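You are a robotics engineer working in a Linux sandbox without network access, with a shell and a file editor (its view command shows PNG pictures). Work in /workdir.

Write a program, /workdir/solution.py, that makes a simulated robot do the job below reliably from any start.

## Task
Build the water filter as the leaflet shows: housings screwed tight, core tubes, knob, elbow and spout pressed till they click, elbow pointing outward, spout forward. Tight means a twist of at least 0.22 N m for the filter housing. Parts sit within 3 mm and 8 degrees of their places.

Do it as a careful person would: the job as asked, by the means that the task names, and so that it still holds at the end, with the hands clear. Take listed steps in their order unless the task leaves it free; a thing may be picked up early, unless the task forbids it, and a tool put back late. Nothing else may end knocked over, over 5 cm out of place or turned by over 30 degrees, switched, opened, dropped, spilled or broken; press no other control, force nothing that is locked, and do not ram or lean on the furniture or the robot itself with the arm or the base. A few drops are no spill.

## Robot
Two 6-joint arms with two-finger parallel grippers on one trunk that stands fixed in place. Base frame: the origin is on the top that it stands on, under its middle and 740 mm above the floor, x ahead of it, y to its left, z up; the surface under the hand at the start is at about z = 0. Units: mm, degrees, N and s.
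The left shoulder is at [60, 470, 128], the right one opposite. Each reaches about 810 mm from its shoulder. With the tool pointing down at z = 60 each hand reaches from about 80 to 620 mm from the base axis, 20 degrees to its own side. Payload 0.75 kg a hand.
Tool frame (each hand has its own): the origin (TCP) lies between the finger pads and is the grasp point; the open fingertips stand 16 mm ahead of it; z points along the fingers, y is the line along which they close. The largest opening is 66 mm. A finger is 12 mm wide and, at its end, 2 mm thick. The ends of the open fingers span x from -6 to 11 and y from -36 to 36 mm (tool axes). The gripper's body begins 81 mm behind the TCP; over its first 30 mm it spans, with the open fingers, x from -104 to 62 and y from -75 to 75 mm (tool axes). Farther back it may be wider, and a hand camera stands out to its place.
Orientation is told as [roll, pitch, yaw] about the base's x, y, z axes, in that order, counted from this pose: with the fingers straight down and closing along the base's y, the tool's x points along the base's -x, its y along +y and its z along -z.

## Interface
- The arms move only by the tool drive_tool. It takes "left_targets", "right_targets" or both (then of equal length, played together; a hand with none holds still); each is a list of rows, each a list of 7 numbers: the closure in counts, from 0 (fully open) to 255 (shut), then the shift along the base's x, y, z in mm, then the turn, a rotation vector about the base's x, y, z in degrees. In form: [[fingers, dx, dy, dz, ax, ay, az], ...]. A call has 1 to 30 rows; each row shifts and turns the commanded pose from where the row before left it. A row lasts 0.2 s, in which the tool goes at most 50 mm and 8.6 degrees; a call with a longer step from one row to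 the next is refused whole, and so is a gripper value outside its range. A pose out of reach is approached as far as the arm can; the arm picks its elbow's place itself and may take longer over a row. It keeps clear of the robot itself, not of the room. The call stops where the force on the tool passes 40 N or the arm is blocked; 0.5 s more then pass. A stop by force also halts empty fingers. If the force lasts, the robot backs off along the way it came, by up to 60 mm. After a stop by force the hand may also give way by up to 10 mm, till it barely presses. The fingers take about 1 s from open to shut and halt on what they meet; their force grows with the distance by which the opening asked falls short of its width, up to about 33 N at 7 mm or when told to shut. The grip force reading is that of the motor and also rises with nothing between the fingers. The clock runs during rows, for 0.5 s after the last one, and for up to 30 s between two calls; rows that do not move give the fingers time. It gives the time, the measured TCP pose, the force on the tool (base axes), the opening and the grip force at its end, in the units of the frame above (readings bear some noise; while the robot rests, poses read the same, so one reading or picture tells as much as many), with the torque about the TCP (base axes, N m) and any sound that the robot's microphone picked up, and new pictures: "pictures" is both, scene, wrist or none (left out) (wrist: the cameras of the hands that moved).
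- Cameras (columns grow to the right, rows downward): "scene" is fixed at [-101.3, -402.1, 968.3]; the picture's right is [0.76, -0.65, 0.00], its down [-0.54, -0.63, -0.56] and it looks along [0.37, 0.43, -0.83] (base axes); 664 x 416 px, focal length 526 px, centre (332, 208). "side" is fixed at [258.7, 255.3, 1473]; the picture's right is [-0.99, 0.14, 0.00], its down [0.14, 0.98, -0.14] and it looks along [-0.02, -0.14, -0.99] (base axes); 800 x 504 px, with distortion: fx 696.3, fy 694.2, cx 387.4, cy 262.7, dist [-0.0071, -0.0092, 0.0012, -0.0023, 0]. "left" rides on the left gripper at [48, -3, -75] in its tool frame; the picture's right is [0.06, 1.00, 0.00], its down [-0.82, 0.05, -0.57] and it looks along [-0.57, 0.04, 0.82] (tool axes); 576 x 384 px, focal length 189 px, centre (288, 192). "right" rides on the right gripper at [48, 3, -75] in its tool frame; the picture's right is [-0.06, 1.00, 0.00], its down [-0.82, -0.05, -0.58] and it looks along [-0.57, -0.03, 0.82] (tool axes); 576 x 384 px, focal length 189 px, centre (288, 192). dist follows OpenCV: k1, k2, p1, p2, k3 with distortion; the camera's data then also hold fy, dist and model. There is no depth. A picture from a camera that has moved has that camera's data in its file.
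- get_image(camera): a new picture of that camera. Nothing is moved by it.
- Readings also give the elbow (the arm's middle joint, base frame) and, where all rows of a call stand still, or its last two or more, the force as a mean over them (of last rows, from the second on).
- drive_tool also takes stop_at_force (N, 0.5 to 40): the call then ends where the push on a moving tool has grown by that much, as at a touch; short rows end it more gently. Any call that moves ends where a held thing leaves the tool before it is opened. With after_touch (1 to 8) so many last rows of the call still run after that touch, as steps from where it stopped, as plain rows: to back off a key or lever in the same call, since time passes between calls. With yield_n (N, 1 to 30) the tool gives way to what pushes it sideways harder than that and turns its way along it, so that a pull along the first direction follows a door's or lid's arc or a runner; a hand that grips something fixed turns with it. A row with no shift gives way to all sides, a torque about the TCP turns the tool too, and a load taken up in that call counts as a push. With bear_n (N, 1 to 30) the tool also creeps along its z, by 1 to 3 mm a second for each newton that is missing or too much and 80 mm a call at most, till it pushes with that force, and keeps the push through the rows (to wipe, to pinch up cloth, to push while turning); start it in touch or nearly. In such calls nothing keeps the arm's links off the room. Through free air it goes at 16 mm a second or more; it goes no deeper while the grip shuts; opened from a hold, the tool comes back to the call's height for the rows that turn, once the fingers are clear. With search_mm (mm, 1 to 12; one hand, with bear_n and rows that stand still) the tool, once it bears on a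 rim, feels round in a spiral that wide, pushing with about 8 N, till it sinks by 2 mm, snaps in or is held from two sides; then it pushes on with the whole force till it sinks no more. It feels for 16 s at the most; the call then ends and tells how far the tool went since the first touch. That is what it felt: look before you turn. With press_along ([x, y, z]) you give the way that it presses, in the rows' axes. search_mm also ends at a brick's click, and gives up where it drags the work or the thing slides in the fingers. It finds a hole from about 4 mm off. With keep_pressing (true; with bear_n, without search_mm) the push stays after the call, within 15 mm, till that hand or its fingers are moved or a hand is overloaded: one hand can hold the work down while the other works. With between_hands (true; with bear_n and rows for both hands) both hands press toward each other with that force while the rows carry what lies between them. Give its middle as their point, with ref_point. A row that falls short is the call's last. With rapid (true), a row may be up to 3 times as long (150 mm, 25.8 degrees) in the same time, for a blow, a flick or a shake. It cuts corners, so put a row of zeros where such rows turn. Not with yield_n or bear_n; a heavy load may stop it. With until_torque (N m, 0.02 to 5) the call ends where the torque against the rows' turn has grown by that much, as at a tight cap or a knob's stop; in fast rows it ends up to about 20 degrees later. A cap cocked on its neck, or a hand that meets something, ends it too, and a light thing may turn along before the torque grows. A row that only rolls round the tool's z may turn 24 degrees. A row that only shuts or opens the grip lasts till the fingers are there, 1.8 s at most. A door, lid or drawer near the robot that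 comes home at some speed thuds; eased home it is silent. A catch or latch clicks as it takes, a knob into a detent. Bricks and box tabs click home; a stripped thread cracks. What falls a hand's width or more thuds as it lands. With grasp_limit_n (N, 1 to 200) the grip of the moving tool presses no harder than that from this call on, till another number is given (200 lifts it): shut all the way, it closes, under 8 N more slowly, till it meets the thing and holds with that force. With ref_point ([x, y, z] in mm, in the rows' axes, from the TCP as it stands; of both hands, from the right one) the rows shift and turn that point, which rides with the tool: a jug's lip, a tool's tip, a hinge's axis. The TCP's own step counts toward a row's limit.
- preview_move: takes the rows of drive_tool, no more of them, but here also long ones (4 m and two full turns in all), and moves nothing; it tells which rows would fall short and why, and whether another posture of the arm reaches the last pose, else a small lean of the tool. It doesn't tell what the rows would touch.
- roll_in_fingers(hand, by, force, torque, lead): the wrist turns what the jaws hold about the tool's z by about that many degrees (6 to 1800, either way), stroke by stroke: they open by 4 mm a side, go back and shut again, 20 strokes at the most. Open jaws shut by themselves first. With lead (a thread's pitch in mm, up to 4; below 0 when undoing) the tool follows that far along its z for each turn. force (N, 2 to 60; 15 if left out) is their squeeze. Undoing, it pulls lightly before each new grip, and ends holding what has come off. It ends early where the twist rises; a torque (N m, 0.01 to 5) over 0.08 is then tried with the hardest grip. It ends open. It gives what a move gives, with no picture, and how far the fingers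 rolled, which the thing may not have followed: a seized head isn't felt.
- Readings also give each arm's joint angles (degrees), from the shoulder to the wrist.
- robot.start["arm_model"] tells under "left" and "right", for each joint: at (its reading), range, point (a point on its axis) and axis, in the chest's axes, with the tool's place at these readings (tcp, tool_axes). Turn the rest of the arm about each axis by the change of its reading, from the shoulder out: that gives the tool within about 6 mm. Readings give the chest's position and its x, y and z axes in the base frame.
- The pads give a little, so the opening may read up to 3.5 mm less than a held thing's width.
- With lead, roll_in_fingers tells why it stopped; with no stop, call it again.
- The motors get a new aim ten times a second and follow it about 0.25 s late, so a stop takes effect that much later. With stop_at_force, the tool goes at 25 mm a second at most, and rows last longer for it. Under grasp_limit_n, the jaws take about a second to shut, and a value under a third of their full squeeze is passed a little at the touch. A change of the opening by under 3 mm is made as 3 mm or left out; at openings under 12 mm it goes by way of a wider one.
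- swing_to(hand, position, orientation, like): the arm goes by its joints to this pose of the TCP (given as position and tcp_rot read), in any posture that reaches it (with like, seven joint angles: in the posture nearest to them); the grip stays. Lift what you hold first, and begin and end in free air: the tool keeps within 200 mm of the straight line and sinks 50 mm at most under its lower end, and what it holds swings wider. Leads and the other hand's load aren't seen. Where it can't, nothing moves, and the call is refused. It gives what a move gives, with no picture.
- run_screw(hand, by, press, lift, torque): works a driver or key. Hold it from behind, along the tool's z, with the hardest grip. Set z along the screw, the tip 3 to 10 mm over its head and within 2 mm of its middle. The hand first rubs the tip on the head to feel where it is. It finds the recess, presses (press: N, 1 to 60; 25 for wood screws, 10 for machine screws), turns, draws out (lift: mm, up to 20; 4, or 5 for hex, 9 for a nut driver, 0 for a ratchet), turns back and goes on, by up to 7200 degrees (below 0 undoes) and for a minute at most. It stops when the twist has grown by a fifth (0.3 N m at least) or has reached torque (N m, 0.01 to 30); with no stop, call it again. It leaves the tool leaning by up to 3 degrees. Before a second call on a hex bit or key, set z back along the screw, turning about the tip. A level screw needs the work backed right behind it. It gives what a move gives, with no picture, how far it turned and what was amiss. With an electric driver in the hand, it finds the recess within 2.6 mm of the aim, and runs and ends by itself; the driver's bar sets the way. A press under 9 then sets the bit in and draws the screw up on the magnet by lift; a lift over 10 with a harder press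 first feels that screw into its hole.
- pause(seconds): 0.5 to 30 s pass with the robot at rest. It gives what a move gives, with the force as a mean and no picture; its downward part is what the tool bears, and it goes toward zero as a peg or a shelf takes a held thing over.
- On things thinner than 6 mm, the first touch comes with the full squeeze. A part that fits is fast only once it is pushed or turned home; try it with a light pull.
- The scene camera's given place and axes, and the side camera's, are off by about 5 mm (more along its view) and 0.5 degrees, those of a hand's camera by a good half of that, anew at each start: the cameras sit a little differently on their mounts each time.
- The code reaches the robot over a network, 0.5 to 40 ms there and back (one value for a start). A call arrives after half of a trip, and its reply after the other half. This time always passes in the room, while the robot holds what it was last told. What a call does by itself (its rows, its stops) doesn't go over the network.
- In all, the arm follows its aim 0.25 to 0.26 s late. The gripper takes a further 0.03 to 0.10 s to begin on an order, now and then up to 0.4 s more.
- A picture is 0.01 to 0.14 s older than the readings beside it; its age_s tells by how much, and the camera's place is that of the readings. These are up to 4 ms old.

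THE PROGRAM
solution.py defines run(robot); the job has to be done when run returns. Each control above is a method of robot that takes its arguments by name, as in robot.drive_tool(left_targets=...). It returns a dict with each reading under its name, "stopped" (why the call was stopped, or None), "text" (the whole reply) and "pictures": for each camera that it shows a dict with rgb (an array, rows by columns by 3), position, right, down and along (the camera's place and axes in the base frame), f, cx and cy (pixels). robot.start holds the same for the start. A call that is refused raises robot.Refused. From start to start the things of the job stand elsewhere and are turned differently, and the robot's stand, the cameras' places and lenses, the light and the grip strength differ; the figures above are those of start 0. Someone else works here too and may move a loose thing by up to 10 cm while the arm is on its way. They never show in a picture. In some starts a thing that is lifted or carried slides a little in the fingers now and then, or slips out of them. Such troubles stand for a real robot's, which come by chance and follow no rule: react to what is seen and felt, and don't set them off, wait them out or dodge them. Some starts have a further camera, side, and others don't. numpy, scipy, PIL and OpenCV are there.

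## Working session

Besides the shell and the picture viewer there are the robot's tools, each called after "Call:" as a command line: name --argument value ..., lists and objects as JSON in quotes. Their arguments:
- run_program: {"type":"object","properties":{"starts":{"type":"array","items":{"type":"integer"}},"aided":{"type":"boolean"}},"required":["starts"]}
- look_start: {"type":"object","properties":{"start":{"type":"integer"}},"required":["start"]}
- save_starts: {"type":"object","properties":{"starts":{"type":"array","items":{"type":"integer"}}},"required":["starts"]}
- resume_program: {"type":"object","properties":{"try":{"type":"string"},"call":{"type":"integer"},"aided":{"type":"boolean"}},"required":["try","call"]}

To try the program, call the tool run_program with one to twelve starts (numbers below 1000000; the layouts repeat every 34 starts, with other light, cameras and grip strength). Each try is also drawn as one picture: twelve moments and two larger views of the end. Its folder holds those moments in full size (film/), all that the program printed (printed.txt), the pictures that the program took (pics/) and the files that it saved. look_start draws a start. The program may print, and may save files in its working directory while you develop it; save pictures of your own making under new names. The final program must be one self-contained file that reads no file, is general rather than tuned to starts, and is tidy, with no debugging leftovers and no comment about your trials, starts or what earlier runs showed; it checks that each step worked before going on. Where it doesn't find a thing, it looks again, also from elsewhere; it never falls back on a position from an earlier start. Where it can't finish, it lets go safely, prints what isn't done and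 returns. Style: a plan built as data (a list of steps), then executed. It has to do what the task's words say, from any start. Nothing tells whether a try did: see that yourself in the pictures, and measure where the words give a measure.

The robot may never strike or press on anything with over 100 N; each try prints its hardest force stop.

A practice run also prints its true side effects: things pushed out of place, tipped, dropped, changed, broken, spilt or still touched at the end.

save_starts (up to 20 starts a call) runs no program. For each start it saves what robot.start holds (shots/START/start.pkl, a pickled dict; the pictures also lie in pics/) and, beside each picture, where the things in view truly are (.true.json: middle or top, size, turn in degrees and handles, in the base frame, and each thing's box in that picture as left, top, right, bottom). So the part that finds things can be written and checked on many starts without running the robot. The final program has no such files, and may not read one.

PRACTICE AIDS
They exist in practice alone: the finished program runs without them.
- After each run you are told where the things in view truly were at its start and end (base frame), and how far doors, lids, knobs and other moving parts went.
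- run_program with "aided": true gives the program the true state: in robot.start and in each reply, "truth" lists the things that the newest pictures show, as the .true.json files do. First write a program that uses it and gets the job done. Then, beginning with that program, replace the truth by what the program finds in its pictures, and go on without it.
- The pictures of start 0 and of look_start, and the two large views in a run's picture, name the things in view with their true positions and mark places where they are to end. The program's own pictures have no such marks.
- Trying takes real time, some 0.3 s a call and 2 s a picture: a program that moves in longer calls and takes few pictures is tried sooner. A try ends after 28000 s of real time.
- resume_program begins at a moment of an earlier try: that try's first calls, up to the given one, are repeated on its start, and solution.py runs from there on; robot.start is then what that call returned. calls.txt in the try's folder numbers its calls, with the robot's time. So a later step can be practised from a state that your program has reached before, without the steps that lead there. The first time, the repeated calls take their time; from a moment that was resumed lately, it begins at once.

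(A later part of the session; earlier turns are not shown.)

Call:
run_program --starts '[0,23,27,9,18,33,3,1,4,5,8,11]'

```text
start 0: the program ran to its end; ended at 1530 s after 819 calls; force stops 0; side effects: none; picture: runs/019_start0/film.png
truly, at the start (base frame, mm): filter base middle [308.0, 10.0, 29.0], turned -90.0 degrees; seal ring middle [205.0, 358.0, 19.0], turned -80.0 degrees; white cartridge middle [268.0, -252.0, 35.0], turned 70.0 degrees; top disc middle [431.0, -78.0, 8.0], turned -8.0 degrees; seal ring middle [298.0, 375.0, 19.0], turned -80.0 degrees; black cartridge middle [478.0, -140.0, 35.0], turned 0.0 degrees; top disc middle [150.0, -1.0, 8.0], turned 37.0 degrees; seal ring middle [392.0, 391.0, 19.0], turned -80.0 degrees; green cartridge middle [189.0, -149.0, 35.0], turned 152.0 degrees; top disc middle [440.0, 6.0, 8.0], turned 3.0 degrees; inlet strainer middle [451.0, -393.0, 9.0], turned -61.0 degrees; check valve middle [485.0, -49.0, 9.0], turned 33.0 degrees; core tube middle [205.0, 269.0, 62.0], turned -80.0 degrees; filter housing middle [71.0, -149.0, 28.0], turned -92.0 degrees; core tube middle [260.0, 279.0, 62.0], turned -80.0 degrees; filter housing middle [376.0, -306.0, 28.0], turned -26.0 degrees
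truly, at the end (base frame, mm): filter base middle [307.0, 10.0, 29.0], turned -89.0 degrees; seal ring middle [327.0, -75.0, 31.0], turned 96.0 degrees; white cartridge middle [324.0, 95.0, 79.0], turned 47.0 degrees; top disc middle [325.0, 11.0, 122.0], turned 11.0 degrees; seal ring middle [323.0, 96.0, 31.0], turned -148.0 degrees; black cartridge middle [325.0, 11.0, 79.0], turned 16.0 degrees; top disc middle [324.0, 96.0, 122.0], turned 54.0 degrees; seal ring middle [325.0, 11.0, 30.0], turned -148.0 degrees; green cartridge middle [327.0, -74.0, 79.0], turned 138.0 degrees; top disc middle [326.0, -74.0, 122.0], turned 30.0 degrees; inlet strainer middle [323.0, 153.0, 37.0], turned -20.0 degrees; check valve middle [327.0, -133.0, 37.0], turned 39.0 degrees; core tube middle [326.0, -75.0, 82.0], turned -89.0 degrees; filter housing middle [326.0, -75.0, 91.0], turned 86.0 degrees; core tube middle [325.0, 10.0, 82.0], turned -137.0 degrees; filter housing middle [324.0, 95.0, 91.0], turned -70.0 degrees
TROUBLE 345 sediment housing stopped in row 6 (right hand): the held thing left the tool; the comma
TROUBLE 551 mineral housing stopped in row 6 (right hand): the held thing left the tool; the comma
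TROUBLE 576 mineral housing stopped in row 6 (right hand): the held thing left the tool; the comma
TROUBLE 717 check valve something keeps the fingers from the valve
spout turn 2.5
calls 819 real 2364 cpu 104

start 23: the program ran to its end; ended at 1774 s after 887 calls; force stops 0; side effects: none; picture: runs/019_start23/film.png
truly, at the start (base frame, mm): filter base middle [142.0, 13.0, 29.0], turned 90.0 degrees; seal ring middle [154.0, 333.0, 19.0], turned -92.0 degrees; white cartridge middle [208.0, -244.0, 35.0], turned -32.0 degrees; top disc middle [265.0, 53.0, 8.0], turned 136.0 degrees; seal ring middle [249.0, 330.0, 19.0], turned -92.0 degrees; black cartridge middle [487.0, -109.0, 35.0], turned 8.0 degrees; top disc middle [341.0, 46.0, 8.0], turned -79.0 degrees; seal ring middle [344.0, 327.0, 19.0], turned -92.0 degrees; green cartridge middle [406.0, -151.0, 35.0], turned -156.0 degrees; top disc middle [457.0, -30.0, 8.0], turned -43.0 degrees; inlet strainer middle [238.0, -338.0, 9.0], turned -172.0 degrees; check valve middle [158.0, -342.0, 9.0], turned -90.0 degrees; core tube middle [136.0, 246.0, 62.0], turned -92.0 degrees; filter housing middle [491.0, -283.0, 28.0], turned 174.0 degrees; core tube middle [191.0, 245.0, 62.0], turned -92.0 degrees; filter housing middle [348.0, -341.0, 28.0], turned 132.0 degrees
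truly, at the end (base frame, mm): filter base middle [141.0, 12.0, 29.0], turned 90.0 degrees; seal ring middle [124.0, 12.0, 35.0], turned 161.0 degrees; white cartridge middle [124.0, -73.0, 79.0], turned -18.0 degrees; top disc middle [123.0, -73.0, 122.0], turned 164.0 degrees; seal ring middle [122.0, -73.0, 31.0], turned -166.0 degrees; black cartridge middle [124.0, 13.0, 79.0], turned 37.0 degrees; top disc middle [123.0, 12.0, 122.0], turned -94.0 degrees; seal ring middle [123.0, 13.0, 30.0], turned -167.0 degrees; green cartridge middle [123.0, 98.0, 79.0], turned -125.0 degrees; top disc middle [124.0, 97.0, 122.0], turned 2.0 degrees; inlet strainer middle [123.0, -131.0, 37.0], turned -135.0 degrees; check valve middle [124.0, 155.0, 37.0], turned -79.0 degrees; core tube middle [123.0, 12.0, 82.0], turned -90.0 degrees; filter housing middle [123.0, -73.0, 91.0], turned 38.0 degrees; core tube middle [123.0, 97.0, 82.0], turned -106.0 degrees; filter housing middle [123.0, 12.0, 96.0], turned -91.0 degrees
TROUBLE 88 carbon seal ring the ring does not go home
TROUBLE 133 carbon seal ring no hand can press the ring
TROUBLE 137 carbon seal ring no hand can press the ring
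TROUBLE 141 carbon seal ring no hand can press the ring
TROUBLE 145 carbon seal ring no hand can press the ring
TROUBLE 149 carbon seal ring no hand can press the ring
TROUBLE 153 carbon seal ring no hand can press the ring
NOT DONE carbon seal ring no hand can press the ring
TROUBLE 156 mineral seal ring there is no way to bring the ring to its place
TROUBLE 171 mineral seal ring no ring is to be seen
TROUBLE 186 mineral seal ring no ring is to be seen
TROUBLE 201 mineral seal ring no ring is to be seen
TROUBLE 216 mineral seal ring no ring is to be seen
TROUBLE 231 mineral seal ring no ring is to be seen
TROUBLE 246 mineral seal ring no ring is to be seen
NOT DONE mineral seal ring no ring is to be seen
TROUBLE 838 spout the base was not where it had been
TROUBLE 845 spout the base was not where it had been
TROUBLE 852 spout the base was not where it had been
spout turn 0.4
calls 887 real 2541 cpu 143

start 27: the program ran to its end; ended at 1352 s after 752 calls; force stops 1, the hardest at 40 N; side effects: filter knob is still touched; picture: runs/019_start27/film.png
truly, at the start (base frame, mm): filter base middle [354.0, 26.0, 29.0], turned -90.0 degrees; seal ring middle [278.0, 332.0, 19.0], turned -90.0 degrees; white cartridge middle [562.0, -287.0, 35.0], turned -179.0 degrees; top disc middle [223.0, 449.0, 8.0], turned -44.0 degrees; seal ring middle [373.0, 332.0, 19.0], turned -90.0 degrees; black cartridge middle [132.0, -136.0, 35.0], turned -22.0 degrees; top disc middle [485.0, 143.0, 8.0], turned -15.0 degrees; seal ring middle [468.0, 332.0, 19.0], turned -90.0 degrees; green cartridge middle [503.0, -328.0, 35.0], turned -1.0 degrees; top disc middle [185.0, 21.0, 8.0], turned 164.0 degrees; inlet strainer middle [195.0, -35.0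, 9.0], turned -123.0 degrees; check valve middle [389.0, -251.0, 9.0], turned -64.0 degrees; core tube middle [263.0, 245.0, 62.0], turned -90.0 degrees; filter housing middle [240.0, -374.0, 28.0], turned 135.0 degrees; core tube middle [318.0, 245.0, 62.0], turned -90.0 degrees; filter housing middle [432.0, -314.0, 58.0], turned -69.0 degrees
truly, at the end (base frame, mm): filter base middle [354.0, 26.0, 29.0], turned -89.0 degrees; seal ring middle [371.0, 112.0, 31.0], turned -134.0 degrees; white cartridge middle [371.0, 112.0, 79.0], turned 121.0 degrees; top disc middle [373.0, -59.0, 122.0], turned 49.0 degrees; seal ring middle [372.0, -59.0, 31.0], turned -16.0 degrees; black cartridge middle [372.0, 26.0, 79.0], turned 9.0 degrees; top disc middle [372.0, 27.0, 122.0], turned -45.0 degrees; seal ring middle [372.0, 25.0, 30.0], turned -153.0 degrees; green cartridge middle [373.0, -59.0, 79.0], turned -59.0 degrees; top disc middle [370.0, 112.0, 122.0], turned -167.0 degrees; inlet strainer middle [369.0, 170.0, 37.0], turned -126.0 degrees; check valve middle [374.0, -117.0, 37.0], turned -23.0 degrees; core tube middle [372.0, 26.0, 82.0], turned -104.0 degrees; filter housing middle [373.0, -59.0, 91.0], turned -149.0 degrees; core tube middle [373.0, -59.0, 82.0], turned -102.0 degrees; filter housing middle [370.0, 111.0, 91.0], turned 1.0 degrees
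TROUBLE 474 carbon housing stopped in row 1 (left hand): the force on the tool passed its limit a
TROUBLE 639 knob the knob does not go on straight
TROUBLE 666 knob the knob does not go on straight
TROUBLE 685 knob the knob does not go on straight
TROUBLE 688 knob the knob sits badly in the fingers
TROUBLE 709 knob the knob does not go on straight
TROUBLE 713 knob the knob sits badly in the fingers
TROUBLE 716 knob the knob sits badly in the fingers
NOT DONE knob the knob sits badly in the fingers
TROUBLE 719 elbow the knob sits badly in the fingers
TROUBLE 722 elbow the knob sits badly in the fingers
TROUBLE 725 elbow the knob sits badly in the fingers
TROUBLE 728 elbow the knob sits badly in the fingers
TROUBLE 731 elbow the knob sits badly in the fingers
TROUBLE 734 elbow the knob sits badly in the fingers
TROUBLE 737 elbow the knob sits badly in the fingers
NOT DONE elbow the knob sits badly in the fingers
TROUBLE 739 spout the knob sits badly in the fingers
TROUBLE 741 spout the knob sits badly in the fingers
TROUBLE 743 spout the knob sits badly in the fingers
TROUBLE 745 spout the knob sits badly in the fingers
TROUBLE 747 spout the knob sits badly in the fingers
TROUBLE 749 spout the knob sits badly in the fingers
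TROUBLE 751 spout the knob sits badly in the fingers
NOT DONE spout the knob sits badly in the fingers
calls 752 real 2337 cpu 85

start 9: the program ran to its end; ended at 1428 s after 789 calls; force stops 3, the hardest at 40 N; side effects: none; picture: runs/019_start9/film.png
truly, at the start (base frame, mm): filter base middle [250.0, 48.0, 29.0], turned -92.0 degrees; seal ring middle [228.0, 382.0, 19.0], turned -90.0 degrees; white cartridge middle [374.0, -119.0, 35.0], turned -31.0 degrees; top disc middle [407.0, 208.0, 8.0], turned 13.0 degrees; seal ring middle [323.0, 382.0, 19.0], turned -90.0 degrees; black cartridge middle [75.0, -72.0, 35.0], turned 133.0 degrees; top disc middle [367.0, 97.0, 8.0], turned -100.0 degrees; seal ring middle [418.0, 382.0, 19.0], turned -90.0 degrees; green cartridge middle [337.0, -199.0, 35.0], turned -87.0 degrees; top disc middle [387.0, 2.0, 8.0], turned -167.0 degrees; inlet strainer middle [124.0, 4.0, 9.0], turned -19.0 degrees; check valve middle [422.0, 60.0, 9.0], turned 0.0 degrees; core tube middle [213.0, 295.0, 62.0], turned -90.0 degrees; filter housing middle [107.0, -314.0, 28.0], turned -167.0 degrees; core tube middle [268.0, 295.0, 62.0], turned -90.0 degrees; filter housing middle [251.0, -291.0, 28.0], turned -115.0 degrees
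truly, at the end (base frame, mm): filter base middle [252.0, 50.0, 29.0], turned -92.0 degrees; seal ring middle [267.0, -37.0, 31.0], turned -110.0 degrees; white cartridge middle [273.0, 133.0, 79.0], turned -32.0 degrees; top disc middle [270.0, 48.0, 122.0], turned -19.0 degrees; seal ring middle [269.0, 49.0, 31.0], turned -153.0 degrees; black cartridge middle [270.0, 49.0, 79.0], turned 161.0 degrees; top disc middle [273.0, 135.0, 122.0], turned -116.0 degrees; seal ring middle [272.0, 134.0, 31.0], turned -151.0 degrees; green cartridge middle [267.0, -36.0, 79.0], turned -76.0 degrees; top disc middle [267.0, -36.0, 122.0], turned -169.0 degrees; inlet strainer middle [274.0, 192.0, 37.0], turned 3.0 degrees; check valve middle [265.0, -94.0, 37.0], turned 6.0 degrees; core tube middle [267.0, -36.0, 82.0], turned -107.0 degrees; filter housing middle [267.0, -36.0, 91.0], turned 121.0 degrees; core tube middle [270.0, 49.0, 82.0], turned -107.0 degrees; filter housing middle [273.0, 134.0, 91.0], turned -132.0 degrees
TROUBLE 631 knob the knob does not go on straight
TROUBLE 652 knob stopped in row 4 (right hand): the force on the tool passed its limit 
TROUBLE 669 knob stopped in row 3 (right hand): the force on the tool passed its limit 
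TROUBLE 672 knob the knob sits badly in the fingers
TROUBLE 686 knob stopped in row 4 (right hand): the force on the tool passed its limit 
TROUBLE 700 knob the knob does not go on straight
TROUBLE 703 knob the knob sits badly in the fingers
NOT DONE knob the knob sits badly in the fingers
TROUBLE 706 elbow the knob sits badly in the fingers
TROUBLE 709 elbow the knob sits badly in the fingers
TROUBLE 712 elbow the knob sits badly in the fingers
TROUBLE 715 elbow the knob sits badly in the fingers
TROUBLE 718 elbow the knob sits badly in the fingers
TROUBLE 721 elbow the knob sits badly in the fingers
spout turn 0.6
calls 789 real 2451 cpu 95

start 18: the program ran to its end; ended at 1650 s after 805 calls; force stops 1, the hardest at 40 N; side effects: none; picture: runs/019_start18/film.png
truly, at the start (base frame, mm): filter base middle [314.0, 58.0, 29.0], turned -90.0 degrees; seal ring middle [276.0, 385.0, 19.0], turned -79.0 degrees; white cartridge middle [164.0, 53.0, 35.0], turned -14.0 degrees; top disc middle [461.0, 181.0, 8.0], turned -93.0 degrees; seal ring middle [369.0, 404.0, 19.0], turned -79.0 degrees; black cartridge middle [333.0, -272.0, 35.0], turned 154.0 degrees; top disc middle [488.0, -8.0, 8.0], turned -14.0 degrees; seal ring middle [462.0, 423.0, 19.0], turned -79.0 degrees; green cartridge middle [554.0, -345.0, 35.0], turned -55.0 degrees; top disc middle [177.0, -55.0, 8.0], turned 146.0 degrees; inlet strainer middle [98.0, -81.0, 9.0], turned 36.0 degrees; check valve middle [425.0, -72.0, 9.0], turned 69.0 degrees; core tube middle [279.0, 297.0, 62.0], turned -79.0 degrees; filter housing middle [334.0, -190.0, 28.0], turned 174.0 degrees; core tube middle [333.0, 308.0, 62.0], turned -79.0 degrees; filter housing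 middle [133.0, -246.0, 28.0], turned 131.0 degrees
truly, at the end (base frame, mm): filter base middle [316.0, 57.0, 29.0], turned -91.0 degrees; seal ring middle [332.0, -28.0, 30.0], turned -89.0 degrees; white cartridge middle [335.0, 141.0, 79.0], turned 13.0 degrees; top disc middle [334.0, 57.0, 122.0], turned -119.0 degrees; seal ring middle [334.0, 58.0, 31.0], turned -150.0 degrees; black cartridge middle [333.0, 57.0, 79.0], turned -25.0 degrees; top disc middle [333.0, -28.0, 122.0], turned 1.0 degrees; seal ring middle [335.0, 143.0, 31.0], turned -136.0 degrees; green cartridge middle [332.0, -27.0, 79.0], turned -14.0 degrees; top disc middle [335.0, 141.0, 122.0], turned 176.0 degrees; check valve middle [332.0, -86.0, 37.0], turned 54.0 degrees; filter housing middle [334.0, 57.0, 91.0], turned 133.0 degrees; filter housing middle [335.0, 142.0, 91.0], turned -89.0 degrees; filter housing middle [333.0, -28.0, 91.0], turned 78.0 degrees; inlet elbow middle [336.0, 208.0, 62.0], turned -90.0 degrees; spout middle [315.0, -86.0, 109.0], turned -91.0 degrees
TROUBLE 214 mineral cartridge stopped in row 10 (right hand): the held thing left the tool; the comm
TROUBLE 585 mineral housing stopped in row 2 (right hand): the force on the tool passed its limit 
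TROUBLE 676 knob the base was not where it had been
TROUBLE 786 spout the spout does not go on straight
spout turn -1.3
calls 805 real 2556 cpu 151

start 33: the program ran to its end; ended at 1774 s after 930 calls; force stops 0; side effects: none; picture: runs/019_start33/film.png
truly, at the start (base frame, mm): filter base middle [306.0, -22.0, 29.0], turned -89.0 degrees; seal ring middle [262.0, 309.0, 19.0], turned -90.0 degrees; white cartridge middle [178.0, 87.0, 35.0], turned 23.0 degrees; top disc middle [187.0, 448.0, 8.0], turned 99.0 degrees; seal ring middle [357.0, 309.0, 19.0], turned -90.0 degrees; black cartridge middle [488.0, -212.0, 35.0], turned -161.0 degrees; top disc middle [376.0, 469.0, 8.0], turned -108.0 degrees; seal ring middle [452.0, 309.0, 19.0], turned -90.0 degrees; green cartridge middle [159.0, -173.0, 35.0], turned -54.0 degrees; top disc middle [425.0, -88.0, 8.0], turned -126.0 degrees; inlet strainer middle [420.0, -34.0, 9.0], turned -74.0 degrees; check valve middle [504.0, 12.0, 9.0], turned -157.0 degrees; core tube middle [248.0, 222.0, 62.0], turned -90.0 degrees; filter housing middle [338.0, -320.0, 28.0], turned 25.0 degrees; core tube middle [303.0, 222.0, 62.0], turned -90.0 degrees; filter housing middle [130.0, -324.0, 28.0], turned 134.0 degrees
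truly, at the end (base frame, mm): filter base middle [306.0, -23.0, 29.0], turned -89.0 degrees; seal ring middle [322.0, 62.0, 31.0], turned -150.0 degrees; white cartridge middle [322.0, 63.0, 79.0], turned 39.0 degrees; top disc middle [325.0, -108.0, 122.0], turned -112.0 degrees; seal ring middle [323.0, -21.0, 31.0], turned -134.0 degrees; black cartridge middle [324.0, -23.0, 79.0], turned -132.0 degrees; top disc middle [322.0, 63.0, 122.0], turned -168.0 degrees; seal ring middle [324.0, -107.0, 31.0], turned -179.0 degrees; green cartridge middle [325.0, -107.0, 79.0], turned -69.0 degrees; top disc middle [324.0, -23.0, 122.0], turned -110.0 degrees; inlet strainer middle [322.0, 121.0, 37.0], turned -121.0 degrees; check valve middle [325.0, -165.0, 37.0], turned -140.0 degrees; core tube middle [325.0, -107.0, 82.0], turned 52.0 degrees; filter housing middle [322.0, 63.0, 91.0], turned -33.0 degrees; core tube middle [324.0, -22.0, 82.0], turned -148.0 degrees; filter housing middle [325.0, -107.0, 91.0], turned 52.0 degrees
TROUBLE 171 carbon core tube the tube does not go on straight
TROUBLE 185 carbon core tube the tube does not go on straight
TROUBLE 205 carbon core tube the tube does not go on straight
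TROUBLE 247 mineral core tube there is no way to bring the tube to its place
TROUBLE 558 carbon housing stopped in row 6 (right hand): the held thing left the tool; the comma
TROUBLE 697 mineral housing stopped in row 6 (right hand): the held thing left the tool; the comma
spout turn -0.2
calls 930 real 2602 cpu 152

start 3: the program ran to its end; ended at 1956 s after 904 calls; force stops 0; side effects: none; picture: runs/019_start3/film.png
truly, at the start (base frame, mm): filter base middle [299.0, 13.0, 29.0], turned -90.0 degrees; seal ring middle [278.0, 332.0, 19.0], turned -90.0 degrees; white cartridge middle [182.0, -358.0, 35.0], turned 137.0 degrees; top disc middle [122.0, 348.0, 8.0], turned -21.0 degrees; seal ring middle [373.0, 332.0, 19.0], turned -90.0 degrees; black cartridge middle [184.0, -90.0, 35.0], turned 109.0 degrees; top disc middle [433.0, 105.0, 8.0], turned -44.0 degrees; seal ring middle [468.0, 332.0, 19.0], turned -90.0 degrees; green cartridge middle [127.0, 0.0, 35.0], turned 146.0 degrees; top disc middle [435.0, -129.0, 8.0], turned 180.0 degrees; inlet strainer middle [543.0, -245.0, 9.0], turned 57.0 degrees; check valve middle [503.0, 150.0, 9.0], turned -79.0 degrees; core tube middle [263.0, 245.0, 62.0], turned -90.0 degrees; filter housing middle [175.0, -281.0, 28.0], turned 178.0 degrees; core tube middle [318.0, 245.0, 62.0], turned -90.0 degrees; filter housing middle [299.0, -275.0, 28.0], turned -87.0 degrees
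truly, at the end (base frame, mm): filter base middle [298.0, 11.0, 29.0], turned -90.0 degrees; seal ring middle [317.0, 12.0, 31.0], turned -164.0 degrees; white cartridge middle [317.0, 97.0, 79.0], turned -22.0 degrees; top disc middle [316.0, -74.0, 122.0], turned 102.0 degrees; seal ring middle [315.0, 97.0, 31.0], turned -150.0 degrees; black cartridge middle [316.0, 11.0, 79.0], turned 124.0 degrees; top disc middle [316.0, 97.0, 122.0], turned -59.0 degrees; seal ring middle [315.0, -75.0, 31.0], turned -136.0 degrees; green cartridge middle [317.0, -73.0, 79.0], turned 131.0 degrees; top disc middle [316.0, 11.0, 122.0], turned -164.0 degrees; check valve middle [317.0, -131.0, 37.0], turned -95.0 degrees; filter housing middle [316.0, 96.0, 91.0], turned -74.0 degrees; filter housing middle [316.0, 11.0, 91.0], turned 22.0 degrees; filter housing middle [316.0, -74.0, 91.0], turned -3.0 degrees; inlet elbow middle [316.0, 162.0, 62.0], turned -91.0 degrees; spout middle [445.0, -69.0, 61.0], turned -177.0 degrees
TROUBLE 474 mineral housing stopped in row 14 (right hand): the held thing left the tool; the comm
TROUBLE 708 spout stopped in row 6 (left hand): the held thing left the tool; the comman
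TROUBLE 715 spout there is no way to bring the spout to its place
TROUBLE 761 spout stopped in row 6 (right hand): the held thing left the tool; the comma
TROUBLE 814 spout the spout does not go on straight
TROUBLE 833 spout the spout does not go on straight
TROUBLE 872 spout there is no way to bring the spout to its place
TROUBLE 901 spout there is no way to bring the spout to its place
NOT DONE spout there is no way to bring the spout to its place
calls 904 real 2885 cpu 188

start 1: the program ran to its end; ended at 1279 s after 679 calls; force stops 0; side effects: none; picture: runs/019_start1/film.png
truly, at the start (base frame, mm): filter base middle [322.0, 69.0, 29.0], turned -85.0 degrees; seal ring middle [234.0, 398.0, 19.0], turned -82.0 degrees; white cartridge middle [178.0, 39.0, 35.0], turned 36.0 degrees; top disc middle [112.0, 156.0, 8.0], turned -80.0 degrees; seal ring middle [328.0, 411.0, 19.0], turned -82.0 degrees; black cartridge middle [292.0, -140.0, 35.0], turned 172.0 degrees; top disc middle [475.0, 92.0, 8.0], turned -173.0 degrees; seal ring middle [422.0, 423.0, 19.0], turned -82.0 degrees; green cartridge middle [102.0, 23.0, 35.0], turned -105.0 degrees; top disc middle [472.0, -21.0, 8.0], turned -135.0 degrees; inlet strainer middle [217.0, -66.0, 9.0], turned -86.0 degrees; check valve middle [426.0, -84.0, 9.0], turned -67.0 degrees; core tube middle [231.0, 310.0, 62.0], turned -82.0 degrees; filter housing middle [141.0, -204.0, 28.0], turned -177.0 degrees; core tube middle [286.0, 317.0, 62.0], turned -82.0 degrees; filter housing middle [357.0, -229.0, 28.0], turned 88.0 degrees
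truly, at the end (base frame, mm): filter base middle [322.0, 68.0, 29.0], turned -85.0 degrees; seal ring middle [349.0, -15.0, 31.0], turned -70.0 degrees; white cartridge middle [332.0, 153.0, 79.0], turned 56.0 degrees; top disc middle [340.0, 70.0, 122.0], turned -60.0 degrees; seal ring middle [333.0, 154.0, 31.0], turned -145.0 degrees; black cartridge middle [340.0, 69.0, 79.0], turned -167.0 degrees; top disc middle [333.0, 154.0, 122.0], turned 179.0 degrees; seal ring middle [341.0, 69.0, 31.0], turned -159.0 degrees; green cartridge middle [348.0, -16.0, 79.0], turned 169.0 degrees; top disc middle [348.0, -15.0, 122.0], turned -126.0 degrees; inlet strainer middle [328.0, 212.0, 37.0], turned -80.0 degrees; check valve middle [353.0, -74.0, 37.0], turned 17.0 degrees; core tube middle [348.0, -15.0, 82.0], turned -85.0 degrees; filter housing middle [333.0, 154.0, 91.0], turned -75.0 degrees; core tube middle [340.0, 69.0, 82.0], turned -105.0 degrees; filter housing middle [340.0, 69.0, 91.0], turned 12.0 degrees
spout turn -0.5
calls 679 real 1975 cpu 86

start 4: the program ran to its end; ended at 2205 s after 958 calls; force stops 2, the hardest at 40 N; side effects: none; picture: runs/019_start4/film.png
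truly, at the start (base frame, mm): filter base middle [253.0, 17.0, 29.0], turned -98.0 degrees; seal ring middle [228.0, 332.0, 19.0], turned -90.0 degrees; white cartridge middle [384.0, -119.0, 35.0], turned 75.0 degrees; top disc middle [508.0, 287.0, 8.0], turned 82.0 degrees; seal ring middle [323.0, 332.0, 19.0], turned -90.0 degrees; black cartridge middle [410.0, -206.0, 35.0], turned 30.0 degrees; top disc middle [407.0, 61.0, 8.0], turned 162.0 degrees; seal ring middle [418.0, 332.0, 19.0], turned -90.0 degrees; green cartridge middle [49.0, -147.0, 35.0], turned 77.0 degrees; top disc middle [306.0, -200.0, 8.0], turned 156.0 degrees; inlet strainer middle [87.0, -25.0, 9.0], turned -72.0 degrees; check valve middle [142.0, -206.0, 9.0], turned 116.0 degrees; core tube middle [213.0, 245.0, 62.0], turned -90.0 degrees; filter housing middle [123.0, -286.0, 28.0], turned 103.0 degrees; core tube middle [268.0, 245.0, 62.0], turned -90.0 degrees; filter housing middle [509.0, -298.0, 28.0], turned 88.0 degrees
truly, at the end (base frame, mm): filter base middle [252.0, 17.0, 29.0], turned -98.0 degrees; seal ring middle [259.0, -70.0, 31.0], turned -104.0 degrees; white cartridge middle [280.0, 99.0, 79.0], turned 68.0 degrees; top disc middle [269.0, 14.0, 122.0], turned 104.0 degrees; seal ring middle [270.0, 15.0, 31.0], turned -158.0 degrees; black cartridge middle [270.0, 15.0, 79.0], turned 52.0 degrees; top disc middle [280.0, 99.0, 122.0], turned 154.0 degrees; seal ring middle [281.0, 98.0, 31.0], turned -158.0 degrees; green cartridge middle [259.0, -69.0, 79.0], turned 54.0 degrees; top disc middle [258.0, -70.0, 122.0], turned 178.0 degrees; check valve middle [252.0, -127.0, 37.0], turned 104.0 degrees; filter housing middle [270.0, 15.0, 91.0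], turned 137.0 degrees; filter housing middle [258.0, -70.0, 91.0], turned 26.0 degrees; filter housing middle [281.0, 99.0, 91.0], turned -136.0 degrees; inlet elbow middle [289.0, 164.0, 62.0], turned -97.0 degrees; spout middle [138.0, 168.0, 61.0], turned -169.0 degrees
TROUBLE 625 knob the knob does not go on straight
TROUBLE 629 knob the knob sits badly in the fingers
TROUBLE 632 knob the knob sits badly in the fingers
TROUBLE 635 knob the knob sits badly in the fingers
TROUBLE 638 knob the knob sits badly in the fingers
TROUBLE 641 knob the knob sits badly in the fingers
TROUBLE 644 knob the knob sits badly in the fingers
NOT DONE knob the knob sits badly in the fingers
TROUBLE 647 elbow the knob sits badly in the fingers
TROUBLE 650 elbow the knob sits badly in the fingers
TROUBLE 653 elbow the knob sits badly in the fingers
TROUBLE 656 elbow the knob sits badly in the fingers
TROUBLE 659 elbow the knob sits badly in the fingers
TROUBLE 662 elbow the knob sits badly in the fingers
TROUBLE 694 spout there is no way to bring the spout to its place
TROUBLE 720 spout stopped in row 12 (left hand): the force on the tool passed its limit 
TROUBLE 724 spout stopped in row 4 (left hand): the force on the tool passed its limit a
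TROUBLE 801 spout there is no way to bring the spout to its place
TROUBLE 867 spout there is no way to bring the spout to its place
TROUBLE 891 spout there is no way to bring the spout to its place
TROUBLE 955 spout there is no way to bring the spout to its place
NOT DONE spout there is no way to bring the spout to its place
calls 958 real 2980 cpu 293

start 5: the program ran to its end; ended at 1377 s after 704 calls; force stops 0; side effects: none; picture: runs/019_start5/film.png
truly, at the start (base frame, mm): filter base middle [328.0, -18.0, 29.0], turned -90.0 degrees; seal ring middle [227.0, 356.0, 19.0], turned -77.0 degrees; white cartridge middle [494.0, -37.0, 35.0], turned -77.0 degrees; top disc middle [206.0, 125.0, 8.0], turned 10.0 degrees; seal ring middle [320.0, 377.0, 19.0], turned -77.0 degrees; black cartridge middle [480.0, -152.0, 35.0], turned -48.0 degrees; top disc middle [483.0, 169.0, 8.0], turned -5.0 degrees; seal ring middle [412.0, 398.0, 19.0], turned -77.0 degrees; green cartridge middle [227.0, -274.0, 35.0], turned -85.0 degrees; top disc middle [477.0, 31.0, 8.0], turned -28.0 degrees; inlet strainer middle [371.0, -248.0, 9.0], turned 114.0 degrees; check valve middle [308.0, 175.0, 9.0], turned -44.0 degrees; core tube middle [232.0, 267.0, 62.0], turned -77.0 degrees; filter housing middle [470.0, -275.0, 28.0], turned 117.0 degrees; core tube middle [285.0, 280.0, 62.0], turned -77.0 degrees; filter housing middle [170.0, -17.0, 28.0], turned -8.0 degrees
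truly, at the end (base frame, mm): filter base middle [328.0, -19.0, 29.0], turned -90.0 degrees; seal ring middle [347.0, -103.0, 31.0], turned 166.0 degrees; white cartridge middle [346.0, 67.0, 79.0], turned -62.0 degrees; top disc middle [346.0, 66.0, 122.0], turned 11.0 degrees; seal ring middle [346.0, 66.0, 31.0], turned -134.0 degrees; black cartridge middle [346.0, -18.0, 79.0], turned -32.0 degrees; top disc middle [346.0, -19.0, 122.0], turned -33.0 degrees; seal ring middle [347.0, -19.0, 31.0], turned -120.0 degrees; green cartridge middle [346.0, -103.0, 79.0], turned -85.0 degrees; top disc middle [347.0, -104.0, 122.0], turned -29.0 degrees; check valve middle [346.0, -162.0, 37.0], turned 169.0 degrees; core tube middle [346.0, -19.0, 82.0], turned -90.0 degrees; filter housing middle [346.0, -19.0, 91.0], turned -55.0 degrees; core tube middle [346.0, -104.0, 82.0], turned -75.0 degrees; filter housing middle [345.0, 66.0, 91.0], turned -111.0 degrees; core tube middle [345.0, 66.0, 82.0], turned -104.0 degrees
spout turn -2.0
calls 704 real 2134 cpu 103

start 8: the program ran to its end; ended at 1352 s after 707 calls; force stops 1, the hardest at 40 N; side effects: none; picture: runs/019_start8/film.png
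truly, at the start (base frame, mm): filter base middle [308.0, 110.0, 29.0], turned -90.0 degrees; seal ring middle [271.0, 434.0, 19.0], turned -88.0 degrees; white cartridge middle [188.0, 215.0, 35.0], turned 142.0 degrees; top disc middle [433.0, 261.0, 8.0], turned -64.0 degrees; seal ring middle [366.0, 438.0, 19.0], turned -88.0 degrees; black cartridge middle [250.0, -108.0, 35.0], turned 9.0 degrees; top disc middle [467.0, 176.0, 8.0], turned -62.0 degrees; seal ring middle [461.0, 442.0, 19.0], turned -88.0 degrees; green cartridge middle [187.0, 88.0, 35.0], turned -74.0 degrees; top disc middle [448.0, 37.0, 8.0], turned -41.0 degrees; inlet strainer middle [425.0, -237.0, 9.0], turned -52.0 degrees; check valve middle [447.0, 112.0, 9.0], turned -13.0 degrees; core tube middle [260.0, 347.0, 62.0], turned -88.0 degrees; filter housing middle [117.0, -70.0, 28.0], turned -116.0 degrees; core tube middle [315.0, 349.0, 62.0], turned -88.0 degrees; filter housing middle [237.0, -261.0, 28.0], turned 13.0 degrees
truly, at the end (base frame, mm): filter base middle [306.0, 112.0, 29.0], turned -90.0 degrees; seal ring middle [324.0, 197.0, 31.0], turned -135.0 degrees; white cartridge middle [325.0, 197.0, 79.0], turned 157.0 degrees; top disc middle [324.0, 197.0, 122.0], turned -80.0 degrees; seal ring middle [324.0, 112.0, 31.0], turned -136.0 degrees; black cartridge middle [324.0, 111.0, 79.0], turned 25.0 degrees; top disc middle [323.0, 112.0, 122.0], turned -92.0 degrees; seal ring middle [323.0, 27.0, 31.0], turned -150.0 degrees; green cartridge middle [324.0, 27.0, 79.0], turned -60.0 degrees; top disc middle [323.0, 28.0, 122.0], turned -55.0 degrees; inlet strainer middle [324.0, 255.0, 37.0], turned -16.0 degrees; check valve middle [325.0, -31.0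, 37.0], turned 123.0 degrees; core tube middle [324.0, 112.0, 82.0], turned -117.0 degrees; filter housing middle [324.0, 27.0, 91.0], turned 130.0 degrees; core tube middle [324.0, 197.0, 82.0], turned -103.0 degrees; filter housing middle [324.0, 112.0, 91.0], turned 143.0 degrees
TROUBLE 283 sediment housing a pose was out of reach
TROUBLE 373 carbon housing a pose was out of reach
TROUBLE 600 check valve stopped in row 12 (left hand): the force on the tool passed its limit 
TROUBLE 631 knob the knob does not go on straight
spout turn -3.7
calls 707 real 2223 cpu 90

start 11: the program ran to its end; ended at 1602 s after 798 calls; force stops 0; side effects: none; picture: runs/019_start11/film.png
truly, at the start (base frame, mm): filter base middle [308.0, 60.0, 29.0], turned -90.0 degrees; seal ring middle [270.0, 395.0, 19.0], turned -90.0 degrees; white cartridge middle [264.0, -215.0, 35.0], turned 3.0 degrees; top disc middle [419.0, 76.0, 8.0], turned -129.0 degrees; seal ring middle [365.0, 395.0, 19.0], turned -90.0 degrees; black cartridge middle [197.0, -45.0, 35.0], turned -121.0 degrees; top disc middle [432.0, -64.0, 8.0], turned 126.0 degrees; seal ring middle [460.0, 395.0, 19.0], turned -90.0 degrees; green cartridge middle [497.0, -304.0, 35.0], turned 128.0 degrees; top disc middle [550.0, -226.0, 8.0], turned 112.0 degrees; inlet strainer middle [388.0, -136.0, 9.0], turned -3.0 degrees; check valve middle [189.0, 62.0, 9.0], turned -40.0 degrees; core tube middle [255.0, 308.0, 62.0], turned -90.0 degrees; filter housing middle [124.0, -58.0, 28.0], turned 117.0 degrees; core tube middle [310.0, 308.0, 62.0], turned -90.0 degrees; filter housing middle [364.0, -251.0, 28.0], turned 95.0 degrees
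truly, at the end (base frame, mm): filter base middle [308.0, 61.0, 29.0], turned -90.0 degrees; seal ring middle [325.0, -23.0, 31.0], turned -151.0 degrees; white cartridge middle [327.0, 146.0, 79.0], turned 48.0 degrees; top disc middle [326.0, 146.0, 122.0], turned -129.0 degrees; seal ring middle [326.0, 61.0, 31.0], turned -153.0 degrees; black cartridge middle [326.0, 60.0, 79.0], turned -106.0 degrees; seal ring middle [327.0, 145.0, 31.0], turned -134.0 degrees; green cartridge middle [326.0, -24.0, 79.0], turned 173.0 degrees; top disc middle [326.0, 61.0, 122.0], turned 142.0 degrees; check valve middle [326.0, -82.0, 37.0], turned -41.0 degrees; filter housing middle [326.0, -24.0, 91.0], turned 79.0 degrees; filter housing middle [326.0, 61.0, 91.0], turned 143.0 degrees; filter housing middle [326.0, 146.0, 91.0], turned -70.0 degrees; inlet elbow middle [326.0, 212.0, 62.0], turned -91.0 degrees; spout middle [309.0, -82.0, 109.0], turned -88.0 degrees; flow knob middle [270.0, 204.0, 38.0], turned 110.0 degrees
TROUBLE 704 spout there is no way to bring the spout to its place
TROUBLE 736 spout the fingers missed the spout
TROUBLE 739 spout there is no way to bring the spout to its place
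spout turn -0.1
calls 798 real 2382 cpu 126
```

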